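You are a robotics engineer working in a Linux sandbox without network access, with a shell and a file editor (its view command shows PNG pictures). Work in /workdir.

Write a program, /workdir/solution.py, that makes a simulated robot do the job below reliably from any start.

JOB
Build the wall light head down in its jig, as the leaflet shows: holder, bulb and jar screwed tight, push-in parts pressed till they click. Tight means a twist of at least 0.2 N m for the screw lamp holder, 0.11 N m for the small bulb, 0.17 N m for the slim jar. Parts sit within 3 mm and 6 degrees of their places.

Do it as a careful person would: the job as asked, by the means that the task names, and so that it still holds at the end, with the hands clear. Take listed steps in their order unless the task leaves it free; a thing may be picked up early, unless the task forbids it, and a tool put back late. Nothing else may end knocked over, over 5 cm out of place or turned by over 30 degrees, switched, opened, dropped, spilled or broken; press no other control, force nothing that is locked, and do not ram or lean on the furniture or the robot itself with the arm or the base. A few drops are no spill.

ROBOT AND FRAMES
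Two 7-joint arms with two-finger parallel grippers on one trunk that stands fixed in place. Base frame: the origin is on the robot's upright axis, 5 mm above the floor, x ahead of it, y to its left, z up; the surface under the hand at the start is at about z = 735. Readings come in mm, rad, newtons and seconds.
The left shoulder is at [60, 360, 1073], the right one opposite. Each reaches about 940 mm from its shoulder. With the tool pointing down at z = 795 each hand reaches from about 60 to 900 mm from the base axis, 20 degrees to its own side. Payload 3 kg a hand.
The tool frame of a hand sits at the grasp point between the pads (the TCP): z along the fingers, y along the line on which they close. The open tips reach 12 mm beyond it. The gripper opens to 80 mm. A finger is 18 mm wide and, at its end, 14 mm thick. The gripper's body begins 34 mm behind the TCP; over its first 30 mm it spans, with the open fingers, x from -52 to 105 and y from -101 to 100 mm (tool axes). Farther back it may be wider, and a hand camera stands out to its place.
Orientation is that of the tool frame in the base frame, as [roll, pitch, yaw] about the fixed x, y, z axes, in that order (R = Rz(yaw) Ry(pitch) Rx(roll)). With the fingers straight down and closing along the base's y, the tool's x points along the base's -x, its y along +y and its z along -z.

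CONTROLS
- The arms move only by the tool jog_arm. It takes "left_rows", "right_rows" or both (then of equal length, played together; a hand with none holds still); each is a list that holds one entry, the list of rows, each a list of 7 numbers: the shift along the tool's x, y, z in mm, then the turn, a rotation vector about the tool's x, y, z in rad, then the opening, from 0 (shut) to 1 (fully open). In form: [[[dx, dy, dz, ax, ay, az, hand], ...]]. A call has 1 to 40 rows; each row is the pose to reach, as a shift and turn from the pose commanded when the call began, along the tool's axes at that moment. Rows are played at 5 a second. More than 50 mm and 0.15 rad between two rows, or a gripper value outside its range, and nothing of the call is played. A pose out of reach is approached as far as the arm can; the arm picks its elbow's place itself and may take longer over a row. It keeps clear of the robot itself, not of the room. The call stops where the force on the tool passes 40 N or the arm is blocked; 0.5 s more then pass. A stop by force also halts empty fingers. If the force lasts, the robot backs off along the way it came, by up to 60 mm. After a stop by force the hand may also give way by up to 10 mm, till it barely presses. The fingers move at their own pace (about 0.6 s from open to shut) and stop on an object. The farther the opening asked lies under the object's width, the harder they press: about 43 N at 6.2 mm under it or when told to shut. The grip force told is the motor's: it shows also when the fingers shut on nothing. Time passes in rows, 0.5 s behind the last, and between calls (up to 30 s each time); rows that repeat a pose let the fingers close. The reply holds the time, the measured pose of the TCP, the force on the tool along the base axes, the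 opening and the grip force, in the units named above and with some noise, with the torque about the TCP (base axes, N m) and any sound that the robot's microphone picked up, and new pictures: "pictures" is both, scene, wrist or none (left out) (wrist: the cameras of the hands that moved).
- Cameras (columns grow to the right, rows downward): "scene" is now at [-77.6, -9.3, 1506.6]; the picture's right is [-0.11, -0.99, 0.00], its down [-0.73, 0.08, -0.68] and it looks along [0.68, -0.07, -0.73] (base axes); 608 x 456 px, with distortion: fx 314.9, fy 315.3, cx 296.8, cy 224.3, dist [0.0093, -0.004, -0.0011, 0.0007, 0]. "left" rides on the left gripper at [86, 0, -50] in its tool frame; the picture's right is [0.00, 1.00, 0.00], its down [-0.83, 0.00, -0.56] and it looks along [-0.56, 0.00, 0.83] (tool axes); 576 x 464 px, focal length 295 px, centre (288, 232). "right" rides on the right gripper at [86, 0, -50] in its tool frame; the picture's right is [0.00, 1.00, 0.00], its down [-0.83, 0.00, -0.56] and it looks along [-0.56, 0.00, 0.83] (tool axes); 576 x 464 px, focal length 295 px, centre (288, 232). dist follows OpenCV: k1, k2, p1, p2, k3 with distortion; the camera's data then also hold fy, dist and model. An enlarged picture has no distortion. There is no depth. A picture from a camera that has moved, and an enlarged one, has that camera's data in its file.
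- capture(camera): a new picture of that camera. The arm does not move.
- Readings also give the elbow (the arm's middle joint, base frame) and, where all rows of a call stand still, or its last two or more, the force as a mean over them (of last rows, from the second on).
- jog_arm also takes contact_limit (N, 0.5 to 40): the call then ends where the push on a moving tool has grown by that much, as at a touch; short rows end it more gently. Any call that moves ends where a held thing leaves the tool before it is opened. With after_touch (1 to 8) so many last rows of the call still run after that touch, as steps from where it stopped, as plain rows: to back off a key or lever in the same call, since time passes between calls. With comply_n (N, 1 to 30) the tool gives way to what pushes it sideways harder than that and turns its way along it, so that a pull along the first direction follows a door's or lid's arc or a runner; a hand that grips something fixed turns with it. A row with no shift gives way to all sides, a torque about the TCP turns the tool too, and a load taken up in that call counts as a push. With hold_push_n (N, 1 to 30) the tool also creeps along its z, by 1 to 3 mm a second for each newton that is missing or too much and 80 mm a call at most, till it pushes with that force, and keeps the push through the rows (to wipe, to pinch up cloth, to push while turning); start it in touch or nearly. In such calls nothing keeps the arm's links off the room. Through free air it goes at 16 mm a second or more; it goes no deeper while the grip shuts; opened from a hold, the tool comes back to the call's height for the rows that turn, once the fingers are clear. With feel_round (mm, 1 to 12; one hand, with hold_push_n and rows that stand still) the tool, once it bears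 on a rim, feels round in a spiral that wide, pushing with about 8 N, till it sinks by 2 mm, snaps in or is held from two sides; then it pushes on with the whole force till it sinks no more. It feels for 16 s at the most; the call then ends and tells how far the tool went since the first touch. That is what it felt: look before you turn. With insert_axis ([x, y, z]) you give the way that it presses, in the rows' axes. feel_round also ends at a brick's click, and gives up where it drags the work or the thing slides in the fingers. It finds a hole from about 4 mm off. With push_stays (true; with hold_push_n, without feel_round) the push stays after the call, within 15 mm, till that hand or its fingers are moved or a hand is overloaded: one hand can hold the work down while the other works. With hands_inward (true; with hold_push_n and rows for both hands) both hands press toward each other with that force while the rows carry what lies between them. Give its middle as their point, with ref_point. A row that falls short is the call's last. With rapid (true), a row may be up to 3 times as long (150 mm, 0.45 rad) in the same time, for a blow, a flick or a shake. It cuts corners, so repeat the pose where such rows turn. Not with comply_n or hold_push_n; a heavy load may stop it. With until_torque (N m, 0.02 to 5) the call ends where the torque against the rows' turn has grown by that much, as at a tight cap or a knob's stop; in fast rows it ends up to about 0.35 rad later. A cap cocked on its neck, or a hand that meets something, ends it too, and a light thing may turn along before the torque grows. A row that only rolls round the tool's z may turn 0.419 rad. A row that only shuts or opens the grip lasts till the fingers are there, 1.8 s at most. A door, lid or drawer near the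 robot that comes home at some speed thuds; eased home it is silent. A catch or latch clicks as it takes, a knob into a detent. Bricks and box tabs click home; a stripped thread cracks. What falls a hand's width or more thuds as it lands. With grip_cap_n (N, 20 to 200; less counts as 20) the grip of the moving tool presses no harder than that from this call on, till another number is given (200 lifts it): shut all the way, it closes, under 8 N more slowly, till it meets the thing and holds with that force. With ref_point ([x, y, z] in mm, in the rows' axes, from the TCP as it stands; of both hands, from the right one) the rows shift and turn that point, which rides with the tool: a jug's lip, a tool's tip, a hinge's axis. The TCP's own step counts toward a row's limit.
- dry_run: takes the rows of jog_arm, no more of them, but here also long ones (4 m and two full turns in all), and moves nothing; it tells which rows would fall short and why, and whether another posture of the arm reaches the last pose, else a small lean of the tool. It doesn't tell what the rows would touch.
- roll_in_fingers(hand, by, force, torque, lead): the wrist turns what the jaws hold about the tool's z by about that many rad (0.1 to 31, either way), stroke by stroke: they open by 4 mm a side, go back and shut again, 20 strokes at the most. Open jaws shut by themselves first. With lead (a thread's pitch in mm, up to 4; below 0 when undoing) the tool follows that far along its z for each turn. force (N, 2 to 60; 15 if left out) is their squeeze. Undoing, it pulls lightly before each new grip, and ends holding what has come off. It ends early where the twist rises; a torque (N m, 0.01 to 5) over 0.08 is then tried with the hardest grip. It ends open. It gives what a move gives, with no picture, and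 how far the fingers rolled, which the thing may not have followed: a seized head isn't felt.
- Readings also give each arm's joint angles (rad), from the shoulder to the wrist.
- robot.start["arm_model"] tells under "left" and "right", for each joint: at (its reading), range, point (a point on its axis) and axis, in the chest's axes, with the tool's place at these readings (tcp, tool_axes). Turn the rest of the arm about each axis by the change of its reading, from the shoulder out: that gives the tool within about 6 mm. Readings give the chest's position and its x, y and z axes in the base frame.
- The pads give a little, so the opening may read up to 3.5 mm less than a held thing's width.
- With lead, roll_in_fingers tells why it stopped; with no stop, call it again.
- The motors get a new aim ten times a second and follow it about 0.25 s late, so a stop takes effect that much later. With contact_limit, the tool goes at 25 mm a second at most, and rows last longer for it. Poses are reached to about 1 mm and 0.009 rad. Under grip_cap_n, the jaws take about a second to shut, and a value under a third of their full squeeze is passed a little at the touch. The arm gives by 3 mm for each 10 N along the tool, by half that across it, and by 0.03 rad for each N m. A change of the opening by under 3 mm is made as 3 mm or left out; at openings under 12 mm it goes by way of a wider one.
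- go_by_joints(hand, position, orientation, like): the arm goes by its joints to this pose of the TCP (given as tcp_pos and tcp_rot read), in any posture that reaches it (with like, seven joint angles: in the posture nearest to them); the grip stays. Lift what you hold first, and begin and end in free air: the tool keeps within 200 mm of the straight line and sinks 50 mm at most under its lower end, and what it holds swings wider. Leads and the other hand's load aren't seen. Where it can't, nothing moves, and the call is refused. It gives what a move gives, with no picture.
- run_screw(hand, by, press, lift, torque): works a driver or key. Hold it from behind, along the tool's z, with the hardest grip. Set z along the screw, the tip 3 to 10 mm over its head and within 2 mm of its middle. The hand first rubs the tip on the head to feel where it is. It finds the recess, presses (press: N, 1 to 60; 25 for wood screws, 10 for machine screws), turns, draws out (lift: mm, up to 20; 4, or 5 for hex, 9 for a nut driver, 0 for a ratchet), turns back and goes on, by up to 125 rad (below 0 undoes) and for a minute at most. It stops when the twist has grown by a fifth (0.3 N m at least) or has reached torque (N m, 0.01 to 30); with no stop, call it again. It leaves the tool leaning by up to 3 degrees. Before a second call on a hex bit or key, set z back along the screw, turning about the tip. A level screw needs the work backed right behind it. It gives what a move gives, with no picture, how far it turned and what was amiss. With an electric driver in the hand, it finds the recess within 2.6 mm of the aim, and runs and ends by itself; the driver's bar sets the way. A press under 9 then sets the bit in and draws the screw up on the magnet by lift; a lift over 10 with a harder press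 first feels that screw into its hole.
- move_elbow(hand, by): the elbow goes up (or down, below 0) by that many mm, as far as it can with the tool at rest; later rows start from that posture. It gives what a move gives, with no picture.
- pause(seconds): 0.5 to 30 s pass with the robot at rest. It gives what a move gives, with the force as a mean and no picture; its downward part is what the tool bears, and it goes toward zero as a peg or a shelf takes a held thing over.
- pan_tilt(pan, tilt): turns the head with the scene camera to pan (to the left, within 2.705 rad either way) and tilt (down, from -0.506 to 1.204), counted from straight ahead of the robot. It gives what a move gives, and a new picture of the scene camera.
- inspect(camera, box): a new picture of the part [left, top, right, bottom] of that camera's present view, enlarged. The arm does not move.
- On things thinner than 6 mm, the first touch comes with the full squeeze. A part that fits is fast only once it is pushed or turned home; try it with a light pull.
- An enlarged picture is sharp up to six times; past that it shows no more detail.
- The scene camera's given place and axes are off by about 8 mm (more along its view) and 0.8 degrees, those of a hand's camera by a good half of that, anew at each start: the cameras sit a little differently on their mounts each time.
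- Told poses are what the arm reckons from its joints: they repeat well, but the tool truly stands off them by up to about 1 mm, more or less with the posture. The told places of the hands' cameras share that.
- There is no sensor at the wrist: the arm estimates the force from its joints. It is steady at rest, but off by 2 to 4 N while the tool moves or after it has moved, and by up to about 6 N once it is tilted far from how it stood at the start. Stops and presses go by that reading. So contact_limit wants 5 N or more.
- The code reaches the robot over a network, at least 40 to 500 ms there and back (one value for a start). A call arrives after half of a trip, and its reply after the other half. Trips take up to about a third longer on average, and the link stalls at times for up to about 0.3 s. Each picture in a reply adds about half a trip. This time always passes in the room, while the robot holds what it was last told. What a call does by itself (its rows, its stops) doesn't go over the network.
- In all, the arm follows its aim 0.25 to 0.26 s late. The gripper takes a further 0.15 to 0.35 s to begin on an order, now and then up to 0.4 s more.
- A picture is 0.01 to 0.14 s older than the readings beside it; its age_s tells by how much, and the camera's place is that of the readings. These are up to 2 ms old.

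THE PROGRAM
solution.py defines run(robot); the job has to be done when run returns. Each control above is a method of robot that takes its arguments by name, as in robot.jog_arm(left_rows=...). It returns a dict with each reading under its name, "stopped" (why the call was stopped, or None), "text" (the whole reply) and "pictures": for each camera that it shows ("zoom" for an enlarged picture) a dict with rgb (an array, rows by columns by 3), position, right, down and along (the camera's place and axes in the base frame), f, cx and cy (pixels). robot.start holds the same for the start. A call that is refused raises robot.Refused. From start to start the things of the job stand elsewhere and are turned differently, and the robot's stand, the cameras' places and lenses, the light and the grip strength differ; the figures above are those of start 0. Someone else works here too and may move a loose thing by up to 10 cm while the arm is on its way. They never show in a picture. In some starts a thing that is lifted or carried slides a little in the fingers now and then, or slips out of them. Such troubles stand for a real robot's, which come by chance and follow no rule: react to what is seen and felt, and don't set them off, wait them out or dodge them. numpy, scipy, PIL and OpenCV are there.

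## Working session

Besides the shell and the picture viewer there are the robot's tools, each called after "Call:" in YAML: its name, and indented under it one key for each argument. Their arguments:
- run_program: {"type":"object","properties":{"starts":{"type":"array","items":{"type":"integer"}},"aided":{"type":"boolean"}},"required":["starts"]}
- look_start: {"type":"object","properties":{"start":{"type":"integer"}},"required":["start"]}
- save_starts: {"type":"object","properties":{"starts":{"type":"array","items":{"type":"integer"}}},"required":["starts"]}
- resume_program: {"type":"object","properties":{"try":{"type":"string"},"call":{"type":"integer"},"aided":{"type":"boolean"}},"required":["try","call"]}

Start 0 reads:
t: 0.0
left_tcp_pos: [559.8, 119.0, 1055.9]
left_tcp_rot: [3.141, 0.0, -3.138]
left_ft_force: [0.0, 0.0, 0.0]
left_ft_torque: [0.0, 0.0, 0.0]
left_grip_width: 80.0
left_finger_force: 0.2
left_joint angles: [0.368, 0.037, 0.082, 2.065, -0.003, 1.042, 0.454]
left_elbow: [145.2, 320.0, 1385.9]
right_tcp_pos: [533.4, -438.9, 1073.9]
right_tcp_rot: [-3.142, 0.0, 3.141]
right_ft_force: [0.0, 0.0, 0.0]
right_ft_torque: [0.0, 0.0, 0.0]
right_grip_width: 80.0
right_finger_force: 0.0
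right_joint angles: [-0.164, -0.202, 0.0, 2.29, 0.0, 1.054, -0.164]
right_elbow: [77.0, -362.9, 1399.0]
chest position: [0.1, 0.1, 1072.9]
chest axes: [[1.0, 0.0002, 0.0], [-0.0002, 1.0, 0.0], [0.0, 0.0, 1.0]]
head pan, tilt: [-0.106, 0.82]
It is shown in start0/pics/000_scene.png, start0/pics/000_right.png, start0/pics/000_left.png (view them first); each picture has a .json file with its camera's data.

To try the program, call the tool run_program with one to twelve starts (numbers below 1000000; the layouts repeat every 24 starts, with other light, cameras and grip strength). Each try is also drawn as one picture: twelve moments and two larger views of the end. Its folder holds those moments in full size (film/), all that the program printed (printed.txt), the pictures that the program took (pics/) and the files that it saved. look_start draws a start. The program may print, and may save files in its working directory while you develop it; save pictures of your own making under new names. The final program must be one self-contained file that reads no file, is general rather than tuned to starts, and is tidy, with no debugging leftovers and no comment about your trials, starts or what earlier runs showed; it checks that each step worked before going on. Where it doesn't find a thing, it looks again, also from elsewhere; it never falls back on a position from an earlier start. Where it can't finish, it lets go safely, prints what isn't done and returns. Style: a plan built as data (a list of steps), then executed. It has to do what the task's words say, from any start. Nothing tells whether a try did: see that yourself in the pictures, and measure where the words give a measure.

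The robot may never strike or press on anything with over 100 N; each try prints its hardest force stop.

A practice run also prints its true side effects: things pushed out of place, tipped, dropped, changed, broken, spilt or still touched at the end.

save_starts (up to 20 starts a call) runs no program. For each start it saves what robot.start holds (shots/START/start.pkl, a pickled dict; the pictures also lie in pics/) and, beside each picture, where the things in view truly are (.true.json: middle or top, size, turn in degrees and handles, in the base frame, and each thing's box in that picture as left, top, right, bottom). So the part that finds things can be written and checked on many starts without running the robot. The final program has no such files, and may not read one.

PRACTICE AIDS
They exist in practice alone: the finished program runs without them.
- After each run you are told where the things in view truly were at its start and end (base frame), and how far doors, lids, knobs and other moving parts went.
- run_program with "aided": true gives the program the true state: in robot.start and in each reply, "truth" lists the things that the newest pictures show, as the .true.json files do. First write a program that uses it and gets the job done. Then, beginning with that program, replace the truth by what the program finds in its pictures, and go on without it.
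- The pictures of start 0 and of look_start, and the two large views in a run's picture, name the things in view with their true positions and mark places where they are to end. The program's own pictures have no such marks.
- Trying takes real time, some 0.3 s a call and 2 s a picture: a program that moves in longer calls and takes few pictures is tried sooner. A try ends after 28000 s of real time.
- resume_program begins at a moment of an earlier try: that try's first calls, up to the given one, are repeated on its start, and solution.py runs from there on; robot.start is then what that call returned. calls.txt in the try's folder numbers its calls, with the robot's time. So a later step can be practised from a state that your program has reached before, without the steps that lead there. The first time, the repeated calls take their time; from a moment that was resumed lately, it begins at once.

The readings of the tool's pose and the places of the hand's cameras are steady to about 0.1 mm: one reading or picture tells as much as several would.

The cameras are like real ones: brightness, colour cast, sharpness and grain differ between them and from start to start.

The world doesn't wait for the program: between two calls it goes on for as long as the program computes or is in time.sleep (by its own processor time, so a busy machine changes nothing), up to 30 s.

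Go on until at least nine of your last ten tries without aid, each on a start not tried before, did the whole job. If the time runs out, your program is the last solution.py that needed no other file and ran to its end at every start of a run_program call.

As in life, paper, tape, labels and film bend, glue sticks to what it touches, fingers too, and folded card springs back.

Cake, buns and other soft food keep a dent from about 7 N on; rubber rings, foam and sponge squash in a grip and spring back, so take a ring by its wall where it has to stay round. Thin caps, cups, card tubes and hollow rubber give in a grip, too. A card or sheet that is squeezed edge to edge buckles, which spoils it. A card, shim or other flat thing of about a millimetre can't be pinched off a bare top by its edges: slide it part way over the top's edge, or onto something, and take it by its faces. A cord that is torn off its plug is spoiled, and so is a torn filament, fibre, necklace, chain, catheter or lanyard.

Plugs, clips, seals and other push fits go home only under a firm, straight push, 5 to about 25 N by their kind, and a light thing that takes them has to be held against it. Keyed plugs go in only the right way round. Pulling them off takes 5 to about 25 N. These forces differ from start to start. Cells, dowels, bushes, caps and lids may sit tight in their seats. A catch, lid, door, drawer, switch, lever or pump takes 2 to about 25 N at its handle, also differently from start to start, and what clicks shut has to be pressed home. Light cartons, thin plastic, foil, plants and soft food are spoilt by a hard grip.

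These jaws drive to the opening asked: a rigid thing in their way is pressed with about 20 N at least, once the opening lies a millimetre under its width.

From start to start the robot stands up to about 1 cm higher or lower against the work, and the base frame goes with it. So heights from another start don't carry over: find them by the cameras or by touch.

```bash
cd /workdir; ls -laR . | head -50; cat start0/pics/*.json; nproc; python3 -V
```

```text
.:
total 16
drwxr-xr-x  4 agent agent 4096 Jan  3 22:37 .
drwxr-xr-x 22 root  root  4096 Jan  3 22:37 ..
drwxr-xr-x  2 agent agent 4096 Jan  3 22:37 pics
drwxr-xr-x  3 agent agent 4096 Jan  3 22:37 start0

./pics:
total 8
drwxr-xr-x 2 agent agent 4096 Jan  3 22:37 .
drwxr-xr-x 4 agent agent 4096 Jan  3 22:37 ..

./start0:
total 12
drwxr-xr-x 3 agent agent 4096 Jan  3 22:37 .
drwxr-xr-x 4 agent agent 4096 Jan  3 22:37 ..
drwxr-xr-x 2 agent agent 4096 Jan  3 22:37 pics

./start0/pics:
total 1084
drwxr-xr-x 2 agent agent   4096 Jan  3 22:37 .
drwxr-xr-x 3 agent agent   4096 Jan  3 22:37 ..
-rw-r--r-- 1 agent agent    193 Jan  1  1970 000_left.json
-rw-r--r-- 1 agent agent 358966 Jan  1  1970 000_left.png
-rw-r--r-- 1 agent agent    195 Jan  1  1970 000_right.json
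-rw-r--r-- 1 agent agent 376600 Jan  1  1970 000_right.png
-rw-r--r-- 1 agent agent    273 Jan  1  1970 000_scene.json
-rw-r--r-- 1 agent agent 349234 Jan  1  1970 000_scene.png
{"position": [473.6, 119.1, 1107.4], "right": [-0.0008, 1.0, 0.0004], "down": [0.8265, 0.0004, 0.5629], "along": [0.5629, 0.0007, -0.8265], "f": 294.6, "cx": 288.0, "cy": 232.0, "age_s": 0.036}{"position": [448.1, -438.7, 1123.0], "right": [0.0025, 1.0, 0.0006], "down": [0.8266, -0.0024, 0.5628], "along": [0.5628, -0.0009, -0.8266], "f": 294.6, "cx": 288.0, "cy": 232.0, "age_s": 0.046}{"position": [-77.6, -9.3, 1506.6], "right": [-0.1064, -0.9943, 0.0], "down": [-0.7272, 0.0778, -0.682], "along": [0.6781, -0.0726, -0.7313], "f": 314.9, "cx": 296.8, "cy": 224.3, "fy": 315.3, "dist": [0.0093, -0.004, -0.0011, 0.0007, 0], "model": "radial", "age_s": 0.036}2
Python 3.13.15
```

View /workdir/start0/pics/000_scene.png

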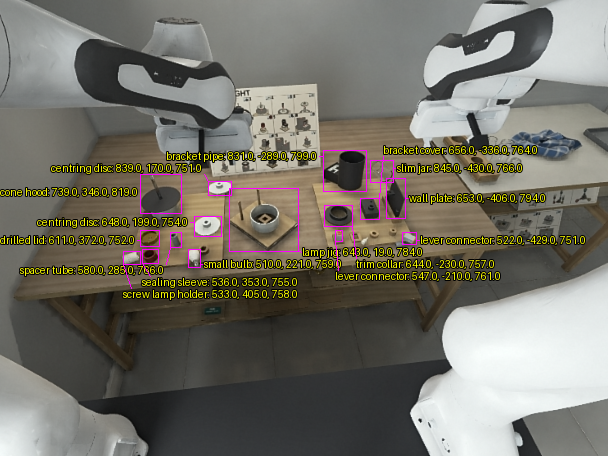

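View /workdir/start0/pics/000_right.png

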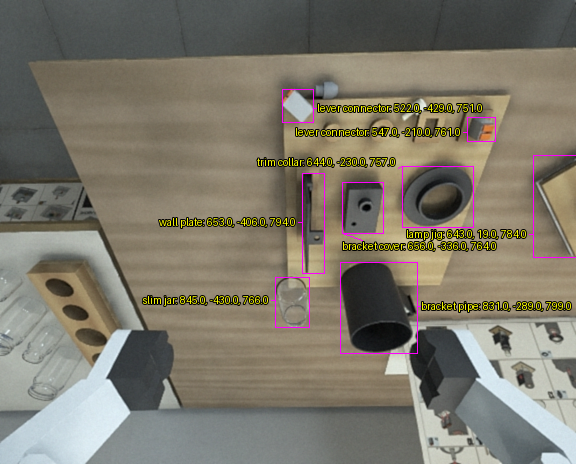

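View /workdir/start0/pics/000_left.png

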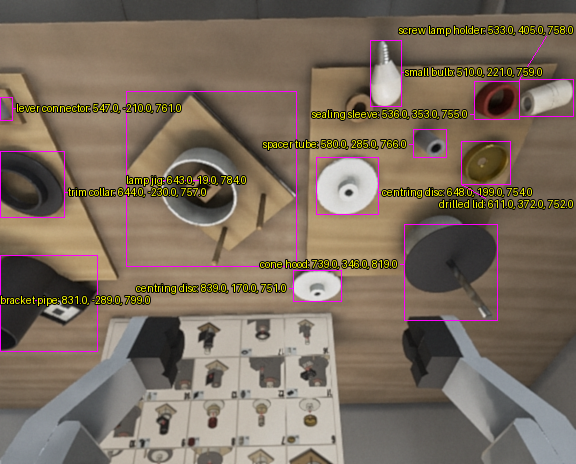

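Call:
save_starts:
  starts: [0,1,2,3,4,5,6,7,8,9,10,11]

```text
shots/0: start.pkl, pics/000_scene.true.json, pics/000_right.true.json, pics/000_left.true.json
shots/1: start.pkl, pics/000_scene.true.json, pics/000_right.true.json, pics/000_left.true.json
shots/2: start.pkl, pics/000_scene.true.json, pics/000_right.true.json, pics/000_left.true.json
shots/3: start.pkl, pics/000_scene.true.json, pics/000_right.true.json, pics/000_left.true.json
shots/4: start.pkl, pics/000_scene.true.json, pics/000_right.true.json, pics/000_left.true.json
shots/5: start.pkl, pics/000_scene.true.json, pics/000_right.true.json, pics/000_left.true.json
shots/6: start.pkl, pics/000_scene.true.json, pics/000_right.true.json, pics/000_left.true.json
shots/7: start.pkl, pics/000_scene.true.json, pics/000_right.true.json, pics/000_left.true.json
shots/8: start.pkl, pics/000_scene.true.json, pics/000_right.true.json, pics/000_left.true.json
shots/9: start.pkl, pics/000_scene.true.json, pics/000_right.true.json, pics/000_left.true.json
shots/10: start.pkl, pics/000_scene.true.json, pics/000_right.true.json, pics/000_left.true.json
shots/11: start.pkl, pics/000_scene.true.json, pics/000_right.true.json, pics/000_left.true.json
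```

Call:
look_start:
  start: 1

```text
t: 0.0
left_tcp_pos: [485.2, -8.4, 1062.2]
left_tcp_rot: [-3.141, 0.0, 3.141]
left_ft_force: [0.0, 0.0, 0.0]
left_ft_torque: [0.0, 0.0, 0.0]
left_grip_width: 80.0
left_finger_force: 0.1
left_joint angles: [0.588, 0.052, 0.129, 2.026, -0.007, 1.063, 0.721]
left_elbow: [136.0, 297.0, 1384.1]
right_tcp_pos: [476.1, -483.6, 1097.3]
right_tcp_rot: [-3.141, -0.002, 3.142]
right_ft_force: [0.0, 0.0, 0.0]
right_ft_torque: [0.0, 0.0, 0.0]
right_grip_width: 80.0
right_finger_force: 0.1
right_joint angles: [-0.297, -0.363, 0.007, 2.384, 0.003, 1.122, -0.291]
right_elbow: [26.9, -348.9, 1398.0]
chest position: [0.0, -0.1, 1073.1]
chest axes: [[1.0, 0.0, 0.0], [0.0, 1.0, 0.0], [0.0, 0.0, 1.0]]
head pan, tilt: [-0.084, 0.866]
pictures: runs/002_start1/pics/000_scene.png, runs/002_start1/pics/000_right.png, runs/002_start1/pics/000_left.png
```

```bash
cd /workdir; cat shots/0/pics/000_scene.true.json | python3 -c "
import json,sys
d=json.load(sys.stdin)
print(type(d))
for t in (d if isinstance(d,list) else d.items()): print(t)
"; python3 -c "
import pickle
d=pickle.load(open('shots/0/start.pkl','rb'))
for k,v in d.items():
    if k!='pictures': print(k,v)
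    else: print({c:{a:(b if a!='rgb' else b.shape) for a,b in p.items()} for c,p in v.items()})
"; pip list 2>/dev/null; free -g
```

```text
<class 'dict'>
('time_s', 0.0)
('things', [{'name': 'lamp jig', 'centre': [643.0, 19.0, 784.0], 'size': [180.0, 140.0, 98.0], 'yaw': 43.0, 'tilt': 0, 'foot_top_z': [735.0, 833.0], 'box': [229, 188, 298, 251]}, {'name': 'cone hood', 'centre': [739.0, 346.0, 819.0], 'size': [124.0, 124.0, 150.0], 'yaw': -89.0, 'tilt': 0, 'foot_top_z': [744.0, 894.0], 'box': [140, 174, 181, 213]}, {'name': 'centring disc', 'centre': [839.0, 170.0, 751.0], 'size': [84.0, 84.0, 20.0], 'yaw': -51.0, 'tilt': 8, 'foot_top_z': [732.0, 769.0], 'box': [208, 181, 231, 195]}, {'name': 'centring disc', 'centre': [648.0, 199.0, 754.0], 'size': [84.0, 84.0, 20.0], 'yaw': -89.0, 'tilt': 0, 'foot_top_z': [744.0, 764.0], 'box': [194, 216, 221, 236]}, {'name': 'spacer tube', 'centre': [580.0, 285.0, 766.0], 'size': [20.0, 20.0, 44.0], 'yaw': -149.0, 'tilt': 0, 'foot_top_z': [744.0, 788.0], 'box': [170, 232, 181, 247]}, {'name': 'drilled lid', 'centre': [611.0, 372.0, 752.0], 'size': [52.0, 52.0, 15.0], 'yaw': -89.0, 'tilt': 0, 'foot_top_z': [744.0, 759.0], 'box': [140, 230, 159, 246]}, {'name': 'sealing sleeve', 'centre': [536.0, 353.0, 755.0], 'size': [36.0, 36.0, 22.0], 'yaw': -69.0, 'tilt': 0, 'foot_top_z': [744.0, 766.0], 'box': [142, 249, 158, 263]}, {'name': 'bracket pipe', 'centre': [831.0, -289.0, 799.0], 'size': [137.0, 90.0, 110.0], 'yaw': 39.0, 'tilt': 7, 'foot_top_z': [735.0, 863.0], 'box': [323, 150, 366, 191]}, {'name': 'wall plate', 'centre': [653.0, -406.0, 794.0], 'size': [24.0, 100.0, 100.0], 'yaw': -89.0, 'tilt': 0, 'foot_top_z': [744.0, 844.0], 'box': [386, 178, 405, 218]}, {'name': 'screw lamp holder', 'centre': [533.0, 405.0, 758.0], 'size': [27.0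, 27.0, 37.0], 'yaw': -160.0, 'tilt': 90, 'foot_top_z': [742.0, 773.0], 'box': [123, 251, 140, 264]}, {'name': 'small bulb', 'centre': [510.0, 221.0, 759.0], 'size': [31.0, 31.0, 62.0], 'yaw': 107.0, 'tilt': 90, 'foot_top_z': [741.0, 778.0], 'box': [188, 249, 200, 267]}, {'name': 'slim jar', 'centre': [845.0, -430.0, 766.0], 'size': [52.0, 52.0, 95.0], 'yaw': 56.0, 'tilt': 78, 'foot_top_z': [726.0, 807.0], 'box': [370, 160, 393, 182]}, {'name': 'trim collar', 'centre': [644.0, -230.0, 757.0], 'size': [94.0, 94.0, 25.0], 'yaw': -89.0, 'tilt': 0, 'foot_top_z': [744.0, 769.0], 'box': [324, 205, 352, 226]}, {'name': 'lever connector', 'centre': [547.0, -210.0, 761.0], 'size': [14.0, 20.0, 34.0], 'yaw': -89.0, 'tilt': 0, 'foot_top_z': [744.0, 778.0], 'box': [335, 230, 342, 241]}, {'name': 'lever connector', 'centre': [522.0, -429.0, 751.0], 'size': [14.0, 20.0, 34.0], 'yaw': 153.0, 'tilt': 90, 'foot_top_z': [744.0, 758.0], 'box': [402, 232, 416, 244]}, {'name': 'bracket cover', 'centre': [656.0, -336.0, 764.0], 'size': [44.0, 70.0, 40.0], 'yaw': -89.0, 'tilt': 0, 'foot_top_z': [744.0, 784.0], 'box': [360, 198, 379, 219]}])
stopped None
text t: 0.0
left_tcp_pos: [559.8, 119.0, 1055.9]
left_tcp_rot: [3.141, 0.0, -3.138]
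left_ft_force: [0.0, 0.0, 0.0]
left_ft_torque: [0.0, 0.0, 0.0]
left_grip_width: 80.0
left_finger_force: 0.2
left_joint angles: [0.368, 0.037, 0.082, 2.065, -0.003, 1.042, 0.454]
left_elbow: [145.2, 320.0, 1385.9]
right_tcp_pos: [533.4, -438.9, 1073.9]
right_tcp_rot: [-3.142, 0.0, 3.141]
right_ft_force: [0.0, 0.0, 0.0]
right_ft_torque: [0.0, 0.0, 0.0]
right_grip_width: 80.0
right_finger_force: 0.0
right_joint angles: [-0.164, -0.202, 0.0, 2.29, 0.0, 1.054, -0.164]
right_elbow: [77.0, -362.9, 1399.0]
chest position: [0.1, 0.1, 1072.9]
chest axes: [[1.0, 0.0002, 0.0], [-0.0002, 1.0, 0.0], [0.0, 0.0, 1.0]]
head pan, tilt: [-0.106, 0.82]
t 0.0
left_tcp_pos [559.8, 119.0, 1055.9]
left_tcp_rot [3.141, 0.0, -3.138]
left_ft_force [0.0, 0.0, 0.0]
left_ft_torque [0.0, 0.0, 0.0]
left_grip_width 80.0
left_finger_force 0.2
left_joint angles [0.368, 0.037, 0.082, 2.065, -0.003, 1.042, 0.454]
left_elbow [145.2, 320.0, 1385.9]
right_tcp_pos [533.4, -438.9, 1073.9]
right_tcp_rot [-3.142, 0.0, 3.141]
right_ft_force [0.0, 0.0, 0.0]
right_ft_torque [0.0, 0.0, 0.0]
right_grip_width 80.0
right_finger_force 0.0
right_joint angles [-0.164, -0.202, 0.0, 2.29, 0.0, 1.054, -0.164]
right_elbow [77.0, -362.9, 1399.0]
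chest position [0.1, 0.1, 1072.9]
chest axes [[1.0, 0.0002, 0.0], [-0.0002, 1.0, 0.0], [0.0, 0.0, 1.0]]
head pan, tilt [-0.106, 0.82]
{'scene': {'position': array([ -77.6,   -9.3, 1506.6]), 'right': array([-0.1064, -0.9943,  0.    ]), 'down': array([-0.7272,  0.0778, -0.682 ]), 'along': array([ 0.6781, -0.0726, -0.7313]), 'f': 314.9, 'cx': 296.8, 'cy': 224.3, 'fy': 315.3, 'dist': array([ 0.0093, -0.004 , -0.0011,  0.0007,  0.    ]), 'model': 'radial', 'age_s': 0.036, 'rgb': (456, 608, 3)}, 'right': {'position': array([ 448.1, -438.7, 1123. ]), 'right': array([2.5e-03, 1.0e+00, 6.0e-04]), 'down': array([ 0.8266, -0.0024,  0.5628]), 'along': array([ 0.5628, -0.0009, -0.8266]), 'f': 294.6, 'cx': 288.0, 'cy': 232.0, 'age_s': 0.046, 'rgb': (464, 576, 3)}, 'left': {'position': array([ 473.6,  119.1, 1107.4]), 'right': array([-8.e-04,  1.e+00,  4.e-04]), 'down': array([8.265e-01, 4.000e-04, 5.629e-01]), 'along': array([ 5.629e-01,  7.000e-04, -8.265e-01]), 'f': 294.6, 'cx': 288.0, 'cy': 232.0, 'age_s': 0.036, 'rgb': (464, 576, 3)}}
arm_model {'left': {'at': [0.36757, 0.03595, 0.08273, 2.0649, -0.00314, 1.04144, 0.45431], 'range': [[-2.86234, 2.86234], [-1.72788, 1.72788], [-2.86234, 2.86234], [0.10472, 3.03687], [-2.86234, 2.86234], [-0.57596, 3.12414], [-3.64774, 2.07694]], 'point': [[60.0, 360.0, 0.0], [60.0, 360.0, 0.0], [70.6, 355.9, 315.8], [144.8, 320.0, 312.8], [480.5, 157.4, 190.0], [480.5, 157.4, 190.0], [559.6, 118.9, 83.0]], 'axis': [[0.0, 0.0, -1.0], [0.3593, 0.9332, 0.0], [-0.0335, 0.0129, -0.9994], [0.4352, 0.9003, -0.003], [-0.7763, 0.3769, 0.5054], [0.4366, 0.8997, -0.0003], [0.0005, 0.0001, 1.0]], 'slides': [False, False, False, False, False, False, False], 'tcp': [559.6, 118.9, -17.0], 'tool_axes': [[-1.0, -0.0025, 0.0005], [-0.0025, 1.0, -0.0001], [-0.0005, -0.0001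, -1.0]]}, 'right': {'at': [-0.16424, -0.20159, -0.00087, 2.29005, -0.00017, 1.05383, -0.16424], 'range': [[-2.86234, 2.86234], [-1.72788, 1.72788], [-2.86234, 2.86234], [0.10472, 3.03687], [-2.86234, 2.86234], [-0.57596, 3.12414], [-3.64774, 2.07694]], 'point': [[60.0, -360.0, 0.0], [60.0, -360.0, 0.0], [-2.4, -349.6, 309.6], [77.3, -362.9, 326.1], [446.7, -424.5, 207.8], [446.7, -424.5, 207.8], [533.5, -438.9, 100.8]], 'axis': [[0.0, 0.0, 1.0], [0.1636, 0.9865, 0.0], [-0.1976, 0.0328, 0.9797], [0.1644, 0.9864, 0.0002], [0.8572, -0.1428, -0.4947], [0.1643, 0.9864, 0.0], [-0.0005, 0.0001, -1.0]], 'slides': [False, False, False, False, False, False, False], 'tcp': [533.4, -438.9, 0.8], 'tool_axes': [[-1.0, 0.0009, 0.0005], [0.0009, 1.0, 0.0001], [-0.0005, 0.0001, -1.0]]}}
               total        used        free      shared  buff/cache   available
Mem:               3           0           3           0           0           3
Swap:              0           0           0
```

View /workdir/runs/002_start1/pics/000_scene.png

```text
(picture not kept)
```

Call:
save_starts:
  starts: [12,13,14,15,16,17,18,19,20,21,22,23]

```text
shots/12: start.pkl, pics/000_scene.true.json, pics/000_right.true.json, pics/000_left.true.json
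shots/13: start.pkl, pics/000_scene.true.json, pics/000_right.true.json, pics/000_left.true.json
shots/14: start.pkl, pics/000_scene.true.json, pics/000_right.true.json, pics/000_left.true.json
shots/15: start.pkl, pics/000_scene.true.json, pics/000_right.true.json, pics/000_left.true.json
shots/16: start.pkl, pics/000_scene.true.json, pics/000_right.true.json, pics/000_left.true.json
shots/17: start.pkl, pics/000_scene.true.json, pics/000_right.true.json, pics/000_left.true.json
shots/18: start.pkl, pics/000_scene.true.json, pics/000_right.true.json, pics/000_left.true.json
shots/19: start.pkl, pics/000_scene.true.json, pics/000_right.true.json, pics/000_left.true.json
shots/20: start.pkl, pics/000_scene.true.json, pics/000_right.true.json, pics/000_left.true.json
shots/21: start.pkl, pics/000_scene.true.json, pics/000_right.true.json, pics/000_left.true.json
shots/22: start.pkl, pics/000_scene.true.json, pics/000_right.true.json, pics/000_left.true.json
shots/23: start.pkl, pics/000_scene.true.json, pics/000_right.true.json, pics/000_left.true.json
```

```bash
cd /workdir; cat > tools_truth.py <<'E'
import json,glob
def truth(s):
    out=[]
    for c in ['scene','left','right']:
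        for t in json.load(open(f'shots/{s}/pics/000_{c}.true.json'))['things']:
            if not any(o['name']==t['name'] and o['centre']==t['centre'] for o in out): out.append(t)
    return out
if __name__=='__main__':
    names={}
    for s in range(24):
        for t in truth(s): names.setdefault(t['name'],[]).append((s,t))
    for n,l in names.items():
        print(n, set(tuple(t['size']) for s,t in l), set(k for s,t in l for k in t)-{'name','centre','size','yaw','tilt','foot_top_z','box'})
        print('   '+' '.join(f"{s}:({t['centre'][0]:.0f},{t['centre'][1]:.0f},{t['centre'][2]:.0f})y{t['yaw']:.0f}t{t['tilt']}" for s,t in l))
E
python3 tools_truth.py
cat > solution.py <<'E'
import numpy as np
def run(robot):
    robot.jog_arm(left_rows=[[[0,40*i,0,0,0,0,1] for i in range(1,9)]])
    r=robot.capture(camera='scene')
    robot.inspect(camera='scene',box=[200,75,330,185])
    for b in ([205,80,270,130],[260,80,325,130],[205,125,270,180],[260,125,325,180]):
        robot.inspect(camera='scene',box=b)
    print(r['text'])
E
```

```text
lamp jig {(180.0, 140.0, 98.0)} set()
   0:(643,19,784)y43t0 1:(569,-39,796)y-88t0 2:(557,-106,791)y-70t0 3:(576,-8,794)y-85t0 4:(544,-82,795)y-149t0 5:(654,51,795)y-94t0 6:(576,-36,798)y-143t0 7:(651,-6,788)y-19t0 8:(746,114,783)y110t0 9:(585,42,782)y16t0 10:(541,83,799)y86t0 11:(717,-158,790)y-47t0 12:(706,-31,791)y108t0 13:(508,70,796)y137t0 14:(554,-101,783)y-42t0 15:(621,-12,787)y94t0 16:(486,-99,784)y-126t0 17:(705,120,796)y161t0 18:(671,-67,790)y-116t0 19:(506,74,781)y-24t0 20:(627,118,797)y-86t0 21:(653,-46,788)y-174t0 22:(586,5,784)y61t0 23:(549,-83,798)y167t0
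cone hood {(124.0, 124.0, 150.0)} set()
   0:(739,346,819)y-89t0 1:(618,320,831)y-88t0 2:(671,263,826)y-89t0 3:(609,352,829)y-85t0 4:(571,286,830)y-93t0 5:(739,403,830)y-94t0 6:(606,355,833)y-89t0 7:(660,417,823)y-90t0 8:(764,493,818)y-87t0 9:(615,367,817)y-84t0 10:(600,431,834)y-83t0 11:(756,216,826)y-95t0 12:(711,347,826)y-87t0 13:(604,396,831)y-88t0 14:(692,265,818)y-94t0 15:(622,355,822)y-89t0 16:(608,213,819)y-97t0 17:(720,446,831)y-90t0 18:(761,313,825)y-98t0 19:(575,421,816)y-85t0 20:(676,477,832)y-90t0 21:(764,356,824)y-96t0 22:(632,368,819)y-90t0 23:(613,254,833)y-93t0
centring disc {(84.0, 84.0, 20.0)} set()
   0:(839,170,751)y-51t8 0:(648,199,754)y-89t0 1:(721,188,763)y-133t8 1:(577,170,766)y68t0 2:(739,95,761)y52t0 2:(580,116,761)y-89t0 3:(689,153,763)y83t11 3:(565,204,764)y-155t0 4:(592,90,765)y-165t0 4:(468,147,765)y-93t0 5:(826,194,762)y175t8 5:(624,276,765)y81t0 6:(633,188,768)y71t0 6:(519,231,768)y97t0 7:(725,280,758)y-10t0 7:(552,228,758)y168t0 8:(863,310,751)y85t10 8:(689,303,753)y-61t0 9:(701,239,752)y-19t0 9:(536,214,752)y-84t0 10:(659,279,769)y-47t0 10:(516,254,769)y3t0 11:(752,32,760)y87t0 11:(624,25,760)y-17t12 12:(739,204,761)y-87t0 12:(627,154,761)y-45t0 13:(692,244,765)y-162t11 13:(515,248,766)y-88t0 14:(784,79,749)y-70t7 14:(658,122,753)y155t0 15:(689,161,757)y-57t0 15:(531,208,757)y-89t0 16:(643,74,754)y-15t0 16:(497,81,754)y-97t0 17:(755,299,766)y-97t0 17:(626,301,766)y-90t0 18:(790,133,760)y-100t0 18:(648,182,760)y-98t0 19:(696,296,747)y-135t7 19:(509,278,751)y-171t0 20:(721,332,767)y66t0 20:(598,305,767)y-173t0 21:(817,142,757)y-144t11 21:(656,221,758)y-96t0 22:(630,234,754)y-19t0 22:(517,237,754)y-2t0 23:(700,90,764)y93t8 23:(562,105,768)y-162t0
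spacer tube {(20.0, 20.0, 44.0)} set()
   0:(580,285,766)y-149t0 1:(432,214,778)y78t0 2:(556,188,773)y76t0 3:(386,253,776)y-20t0 4:(474,252,777)y-28t0 5:(632,426,777)y-23t0 6:(462,345,780)y-115t0 7:(555,316,770)y3t0 8:(637,417,765)y11t0 9:(406,330,764)y-172t0 10:(519,338,781)y162t0 11:(555,219,772)y62t0 12:(605,313,773)y-115t0 13:(516,333,778)y-118t0 14:(572,226,765)y-94t0 15:(522,340,769)y121t0 16:(515,193,766)y31t0 17:(511,454,778)y165t0 18:(668,297,772)y-61t0 19:(598,335,763)y-132t0 20:(578,411,779)y-87t0 21:(562,378,770)y126t0 22:(540,332,766)y151t0 23:(474,187,780)y122t0
drilled lid {(52.0, 52.0, 15.0)} set()
   0:(611,372,752)y-89t0 1:(454,381,764)y72t0 2:(483,293,759)y-119t0 3:(465,367,762)y-95t0 4:(438,378,760)y12t16 5:(497,430,761)y68t18 6:(459,408,765)y-87t0 7:(429,213,754)y179t17 8:(636,513,750)y-87t0 9:(486,382,750)y-84t0 10:(464,482,766)y67t0 11:(631,254,758)y-95t0 12:(485,377,759)y-160t0 13:(451,474,761)y-19t16 14:(567,302,751)y-94t0 15:(509,412,754)y156t0 16:(487,289,751)y-65t0 17:(593,474,764)y-90t0 18:(640,358,757)y-98t0 19:(446,437,749)y-85t0 20:(549,505,765)y-90t0 21:(638,452,753)y-84t16 22:(466,438,751)y27t0 23:(466,302,765)y178t0
sealing sleeve {(36.0, 36.0, 22.0)} set()
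   0:(536,353,755)y-69t0 1:(423,256,767)y-88t0 2:(488,200,762)y-22t0 3:(434,277,765)y-81t0 4:(337,267,766)y67t0 5:(539,358,766)y-94t0 6:(410,295,769)y-89t0 7:(442,363,759)y-94t0 8:(586,413,754)y-101t0 9:(432,270,753)y-20t0 10:(436,398,770)y-145t0 11:(586,139,761)y-105t0 12:(616,260,762)y178t0 13:(385,319,767)y114t0 14:(520,221,754)y91t0 15:(457,300,758)y159t0 16:(437,218,755)y-62t0 17:(602,413,767)y-16t0 18:(542,285,761)y16t0 19:(375,372,752)y73t0 20:(461,452,768)y-115t0 21:(584,313,759)y-43t0 22:(415,286,755)y146t0 23:(380,226,769)y-44t0
bracket pipe {(137.0, 90.0, 110.0)} set()
   0:(831,-289,799)y39t7 1:(669,-274,811)y-176t0 2:(663,-326,806)y-121t0 3:(737,-248,809)y-121t0 4:(589,-273,810)y-169t0 5:(753,-146,810)y73t0 6:(725,-248,811)y-20t6 7:(687,-233,803)y177t0 8:(774,-113,798)y-90t0 9:(726,-316,797)y-72t0 10:(730,-210,814)y37t0 11:(742,-379,805)y17t0 12:(822,-275,803)y92t8 13:(710,-209,811)y-147t0 14:(795,-394,789)y-95t0 15:(680,-283,802)y99t0 16:(592,-332,799)y173t0 17:(815,-129,809)y-54t6 18:(779,-312,805)y-55t0 19:(769,-195,787)y-78t0 20:(785,-95,812)y67t8 21:(802,-282,801)y-4t6 22:(740,-258,796)y-90t8 23:(591,-380,813)y-85t0
wall plate {(24.0, 100.0, 100.0)} set()
   0:(653,-406,794)y-89t0 1:(557,-454,806)y-87t0 2:(516,-485,801)y-93t0 3:(567,-404,804)y-85t0 4:(425,-456,805)y-93t0 5:(585,-326,805)y-99t0 6:(537,-402,808)y-89t0 7:(542,-342,798)y-92t0 8:(656,-263,793)y-90t0 9:(571,-398,792)y-89t0 10:(576,-317,809)y-87t0 11:(599,-525,800)y-93t0 12:(618,-407,801)y-89t0 13:(526,-357,806)y-88t0 14:(557,-479,793)y-91t0 15:(548,-433,797)y-85t0 16:(415,-519,794)y-97t0 17:(619,-304,806)y-90t0 18:(611,-430,800)y-95t0 19:(558,-360,791)y-81t0 20:(615,-277,807)y-86t0 21:(589,-381,798)y-96t0 22:(545,-372,794)y-87t0 23:(431,-490,808)y-95t0
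screw lamp holder {(27.0, 27.0, 37.0)} set()
   0:(533,405,758)y-160t90 1:(367,331,766)y-116t108 2:(439,129,764)y26t90 3:(453,210,768)y-61t90 4:(437,313,769)y-122t90 5:(546,511,760)y105t90 6:(385,172,771)y55t90 7:(541,469,762)y-71t90 8:(528,547,757)y24t90 9:(383,365,756)y-37t90 10:(353,418,769)y-175t113 11:(552,267,764)y-60t90 12:(502,221,765)y47t90 13:(384,428,770)y56t90 14:(492,302,762)y-94t0 15:(419,374,765)y-89t0 16:(415,294,757)y-38t90 17:(528,515,770)y40t90 18:(544,374,763)y-92t90 19:(388,290,755)y73t90 20:(483,531,771)y-114t90 21:(528,258,762)y-85t90 22:(383,431,753)y-137t109 23:(386,327,771)y34t90
small bulb {(31.0, 31.0, 62.0)} set()
   0:(510,221,759)y107t90 1:(420,51,763)y88t90 2:(507,-3,758)y111t90 3:(376,129,759)y-147t76 4:(336,122,771)y-161t90 5:(497,234,771)y115t90 6:(432,242,773)y10t90 7:(449,486,764)y-30t90 8:(583,306,758)y-123t90 9:(357,205,745)y174t68 10:(372,313,774)y-133t90 11:(513,102,766)y-90t90 12:(519,169,767)y6t90 13:(402,201,772)y-126t90 14:(461,114,759)y94t90 15:(366,183,753)y-122t91 16:(401,136,759)y75t90 17:(492,323,772)y-129t90 18:(520,172,765)y123t90 19:(409,201,751)y-39t102 20:(434,308,767)y-174t103 21:(523,194,764)y-159t90 22:(390,119,748)y38t75 23:(403,152,773)y-78t90
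slim jar {(52.0, 52.0, 95.0)} set()
   0:(845,-430,766)y56t78 1:(413,-480,780)y125t99 2:(681,-482,777)y-63t90 3:(763,-362,776)y72t97 4:(427,-379,781)y33t90 5:(701,-322,781)y23t90 6:(678,-415,784)y56t90 7:(528,-283,774)y-143t90 8:(809,-258,769)y-91t91 9:(663,-445,766)y-89t100 10:(715,-349,784)y-19t89 11:(712,-518,776)y52t90 12:(771,-456,774)y-34t77 13:(691,-374,782)y-134t90 14:(687,-474,791)y-91t0 15:(676,-413,794)y-85t0 16:(597,-530,769)y74t88 17:(749,-296,804)y-90t0 18:(751,-466,776)y-156t90 19:(678,-358,767)y70t90 20:(784,-237,782)y61t89 21:(719,-385,796)y-96t0 22:(679,-383,770)y148t90 23:(561,-492,805)y-95t0
trim collar {(94.0, 94.0, 25.0)} set()
   0:(644,-230,757)y-89t0 1:(695,-453,769)y-179t0 2:(520,-309,764)y-93t0 3:(549,-203,767)y-100t0 4:(430,-280,768)y-93t0 5:(577,-106,768)y-5t1 6:(529,-226,770)y-89t0 7:(543,-166,761)y-92t0 8:(651,-86,755)y-90t0 9:(563,-222,755)y-89t0 10:(562,-132,771)y-3t0 11:(603,-349,763)y-93t0 12:(613,-210,764)y105t0 13:(501,-113,767)y91t10 14:(556,-303,756)y-91t0 15:(494,-223,759)y87t0 16:(413,-304,756)y-136t0 17:(649,-96,769)y143t0 18:(621,-254,762)y-95t0 19:(526,-187,754)y-81t0 20:(598,-102,770)y-86t0 21:(601,-205,761)y-96t0 22:(531,-197,756)y-87t0 23:(441,-313,770)y-95t0
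lever connector {(14.0, 20.0, 34.0)} set()
   0:(547,-210,761)y-89t0 0:(522,-429,751)y153t90 1:(560,-271,763)y-11t90 1:(483,-214,760)y93t109 2:(431,-494,758)y-7t90 2:(438,-424,758)y-24t90 3:(470,-296,761)y-5t90 3:(439,-168,757)y95t76 4:(287,-279,757)y-177t90 4:(309,-225,762)y170t90 5:(531,-221,762)y22t90 5:(468,-140,759)y171t99 6:(383,-236,756)y10t90 6:(593,-364,765)y-27t90 7:(499,-387,752)y-92t106 7:(667,-356,755)y-81t90 8:(743,-16,746)y90t76 8:(525,-88,750)y-178t90 9:(500,-292,749)y-51t90 9:(646,-152,746)y100t67 10:(429,-275,757)y96t90 10:(415,-124,760)y-168t90 11:(445,-464,751)y168t90 11:(502,-349,767)y8t0 12:(473,-340,754)y-179t90 12:(697,-389,758)y-32t90 13:(595,-167,763)y-23t90 13:(391,-333,763)y172t90 14:(428,-376,750)y-177t90 14:(493,-526,745)y-90t90 15:(372,-239,748)y179t90 15:(477,-384,754)y-15t90 16:(311,-260,747)y89t112 16:(358,-447,751)y2t90 17:(471,-130,759)y-180t79 17:(474,-216,760)y-180t114 18:(463,-348,751)y168t90 18:(509,-191,757)y81t90 19:(416,-123,742)y104t90 19:(457,-263,748)y-86t90 20:(499,-87,774)y-86t0 20:(457,-139,760)y-176t76 21:(531,-284,755)y-40t90 21:(471,-208,755)y-166t90 22:(620,-269,751)y-57t90 22:(431,-387,751)y-43t90 23:(305,-257,761)y175t72 23:(381,-411,765)y-27t90
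bracket cover {(44.0, 70.0, 40.0)} set()
   0:(656,-336,764)y-89t0 1:(559,-342,776)y13t0 2:(530,-405,771)y96t0 3:(566,-333,774)y-85t0 4:(286,-487,771)y-2t9 5:(601,-258,775)y-99t0 6:(405,-448,773)y-25t9 7:(418,-374,764)y6t9 8:(661,-193,763)y-90t0 9:(575,-328,762)y-89t0 10:(558,-243,779)y164t0 11:(577,-462,770)y103t0 12:(595,-332,771)y-78t0 13:(529,-287,776)y-88t0 14:(524,-412,763)y103t0 15:(575,-371,767)y111t0 16:(429,-450,764)y-97t0 17:(624,-234,776)y-90t0 18:(622,-360,770)y-95t0 19:(552,-290,761)y-81t0 20:(615,-207,777)y-86t0 21:(460,-396,764)y-23t9 22:(547,-302,764)y-87t0 23:(470,-443,778)y82t0
```

Call:
run_program:
  starts: [0]
  aided: true

```text
start 0: the program ran to its end; ended at 4 s after 7 calls; force stops 0; side effects: none; picture: runs/004_start0/film.png
truly, at the start (base frame, mm): lamp jig middle [643.0, 19.0, 784.0], turned 43.0 degrees; cone hood middle [739.0, 346.0, 819.0], turned -89.0 degrees; centring disc middle [839.0, 170.0, 751.0], turned -51.0 degrees; centring disc middle [648.0, 199.0, 754.0], turned -89.0 degrees; spacer tube middle [580.0, 285.0, 766.0], turned -149.0 degrees; drilled lid middle [611.0, 372.0, 752.0], turned -89.0 degrees; sealing sleeve middle [536.0, 353.0, 755.0], turned -69.0 degrees; bracket pipe middle [831.0, -289.0, 799.0], turned 39.0 degrees; wall plate middle [653.0, -406.0, 794.0], turned -89.0 degrees; screw lamp holder middle [533.0, 405.0, 758.0], turned -160.0 degrees; small bulb middle [510.0, 221.0, 759.0], turned 107.0 degrees; slim jar middle [845.0, -430.0, 766.0], turned 56.0 degrees; trim collar middle [644.0, -230.0, 757.0], turned -89.0 degrees; lever connector middle [547.0, -210.0, 761.0], turned -89.0 degrees; lever connector middle [522.0, -429.0, 751.0], turned 153.0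 degrees; bracket cover middle [656.0, -336.0, 764.0], turned -89.0 degrees
truly, at the end (base frame, mm): lamp jig middle [643.0, 19.0, 784.0], turned 43.0 degrees; cone hood middle [739.0, 346.0, 819.0], turned -89.0 degrees; centring disc middle [839.0, 170.0, 751.0], turned -51.0 degrees; centring disc middle [648.0, 199.0, 754.0], turned -89.0 degrees; spacer tube middle [580.0, 285.0, 766.0], turned -149.0 degrees; drilled lid middle [611.0, 372.0, 752.0], turned -89.0 degrees; sealing sleeve middle [536.0, 353.0, 755.0], turned -69.0 degrees; bracket pipe middle [831.0, -289.0, 799.0], turned 39.0 degrees; wall plate middle [653.0, -406.0, 794.0], turned -89.0 degrees; screw lamp holder middle [533.0, 405.0, 758.0], turned -160.0 degrees; small bulb middle [510.0, 221.0, 759.0], turned 107.0 degrees; slim jar middle [845.0, -430.0, 766.0], turned 56.0 degrees; trim collar middle [644.0, -230.0, 757.0], turned -89.0 degrees; lever connector middle [547.0, -210.0, 761.0], turned -89.0 degrees; lever connector middle [522.0, -429.0, 751.0], turned 153.0 degrees; bracket cover middle [656.0, -336.0, 764.0], turned -89.0 degrees
taken
```

```bash
cd /workdir; ls -R runs/004_start0; cat runs/004_start0/printed.txt runs/004_start0/calls.txt; cat runs/004_start0/pics/003*.json
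```

```text
runs/004_start0:
calls.txt
film
film.png
pics
printed.txt
solution.py

runs/004_start0/film:
00_0s.png
01_0s.png
02_0s.png
03_2s.png
04_2s.png
05_2s.png
06_2s.png
07_2s.png
08_2s.png
09_4s.png
10_4s.png
11_4s.png

runs/004_start0/pics:
000_left.json
000_left.png
000_right.json
000_right.png
000_scene.json
000_scene.png
002_scene.json
002_scene.png
003_zoom.json
003_zoom.png
004_zoom.json
004_zoom.png
005_zoom.json
005_zoom.png
006_zoom.json
006_zoom.png
007_zoom.json
007_zoom.png
taken
1 2.2 s jog_arm
2 2.4 s capture
3 2.7 s inspect
4 3.0 s inspect
5 3.3 s inspect
6 3.6 s inspect
7 3.9 s inspect
{"position": [-77.7, -9.2, 1506.6], "right": [-0.1066, -0.9943, 0.0], "down": [-0.7272, 0.0779, -0.682], "along": [0.6781, -0.0727, -0.7313], "f": 1307.5, "cx": 435.9, "cy": 616.9, "age_s": 0.05}
```

View /workdir/runs/004_start0/film.png

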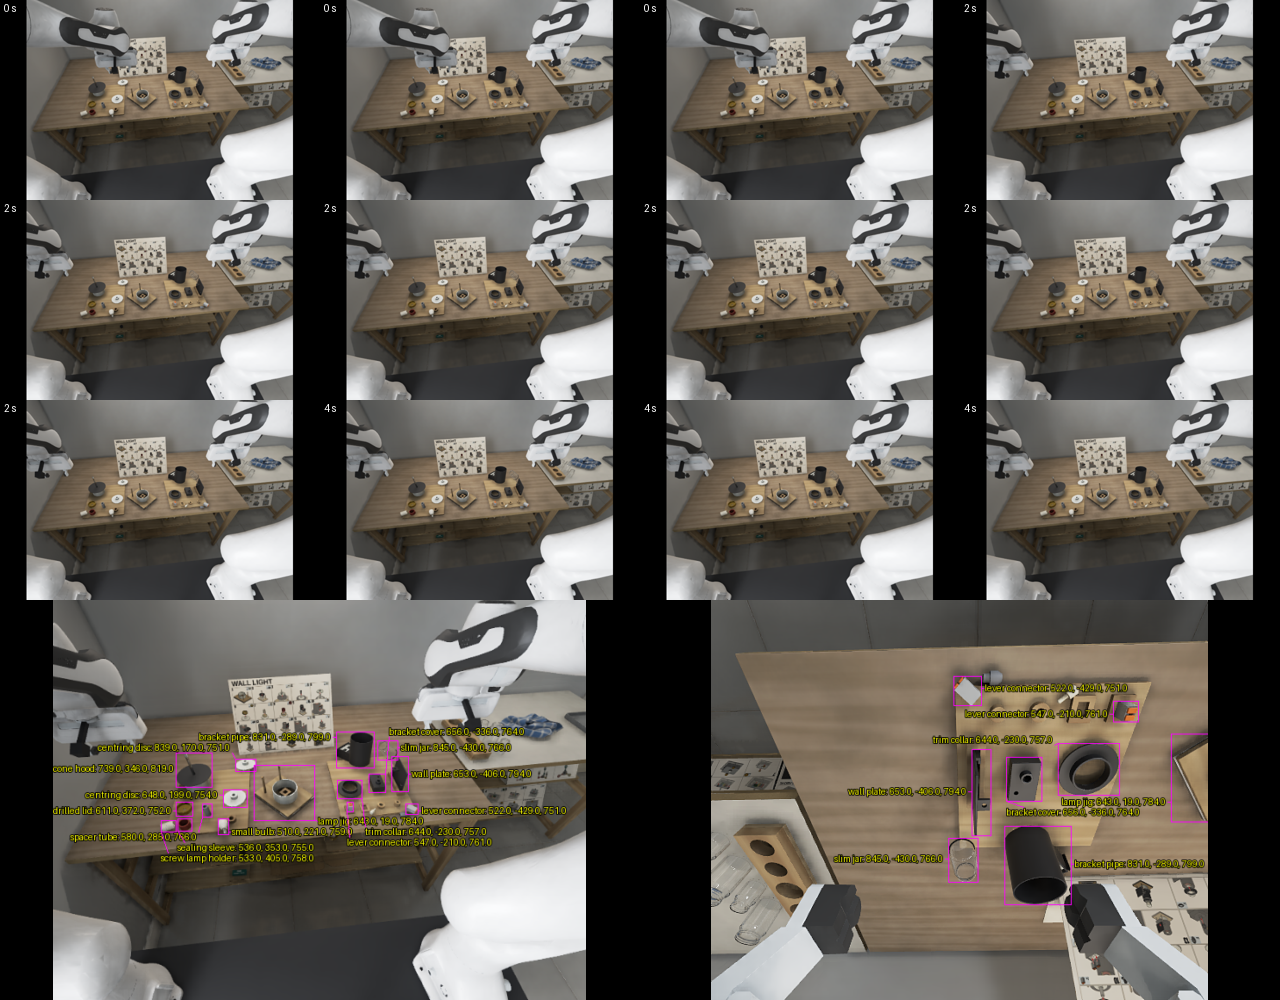

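View /workdir/runs/004_start0/pics/003_zoom.png

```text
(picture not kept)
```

View /workdir/runs/004_start0/pics/004_zoom.png

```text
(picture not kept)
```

```bash
cd /workdir; mkdir -p dev; cat > dev/base0.py <<'E'
import numpy as np, cv2, time, os, pickle
from scipy.spatial.transform import Rotation as Rot
def rpy(v): return Rot.from_euler('xyz',v).as_matrix()
def rv(v): return Rot.from_rotvec(v).as_matrix()
def Rz(a): return rv([0,0,a])
def Ry(a): return rv([0,a,0])
def Rx(a): return rv([a,0,0])
DOWN=np.diag([-1.,1,-1])
class Bot:
    def __init__(s,robot):
        s.r=robot; s.last=dict(robot.start); s.open={h:min(1,s.last[h+'_grip_width']/80) for h in('left','right')}
    def call(s,name,**k):
        r=getattr(s.r,name)(**k); s.last.update(r); return r
    def pose(s,h): return np.array(s.last[h+'_tcp_pos']),rpy(s.last[h+'_tcp_rot'])
    def move(s,h,p,R=None,g=None,step=40,rstep=0.13,**k):
        p0,R0=s.pose(h)
        if R is None: R=R0
        if g is not None: s.open[h]=g
        d=R0.T@(np.array(p)-p0); w=Rot.from_matrix(R0.T@R).as_rotvec()
        n=int(max(1,np.ceil(np.linalg.norm(d)/step),np.ceil(np.linalg.norm(w)/rstep)))
        n=min(n,40)
        rows=[[*map(float,d*i/n),*map(float,w*i/n),s.open[h]] for i in range(1,n+1)]
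        return s.call('jog_arm',**{h+'_rows':[rows]},**k)
E
cat dev/base0.py > solution.py; cat >> solution.py <<'E'
def run(robot):
    b=Bot(robot)
    print(os.getcwd(), os.listdir('.'), os.cpu_count(), cv2.__version__, np.__version__)
    print([a for a in dir(robot) if not a.startswith('_')])
    print(robot.start.get('truth'))
    r=b.move('left',[700,20,1080],Ry(-0.5)@DOWN)
    print(r['text']); print(r.keys())
    r=b.call('capture',camera='left'); print(r['text'])
    b.call('inspect',camera='left',box=[100,60,476,360])
E
python3 -c "import cv2,scipy,numpy;print(cv2.__version__,scipy.__version__,numpy.__version__)"; python3 -c "import torch" ; python3 -c "import sklearn"; python3 -c "import numba"; python3 -c "import matplotlib"; which gcc g++ cc
```

```text
4.12.0 1.16.1 2.3.5Traceback (most recent call last):
  File "<string>", line 1, in <module>
    import torch
ModuleNotFoundError: No module named 'torch'
Traceback (most recent call last):
  File "<string>", line 1, in <module>
    import sklearn
ModuleNotFoundError: No module named 'sklearn'
Traceback (most recent call last):
  File "<string>", line 1, in <module>
    import numba
ModuleNotFoundError: No module named 'numba'
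Traceback (most recent call last):
  File "<string>", line 1, in <module>
    import matplotlib
ModuleNotFoundError: No module named 'matplotlib'
which: no gcc in (/usr/local/sbin:/usr/local/bin:/usr/sbin:/usr/bin:/sbin:/bin)
which: no g++ in (/usr/local/sbin:/usr/local/bin:/usr/sbin:/usr/bin:/sbin:/bin)
which: no cc in (/usr/local/sbin:/usr/local/bin:/usr/sbin:/usr/bin:/sbin:/bin)
```

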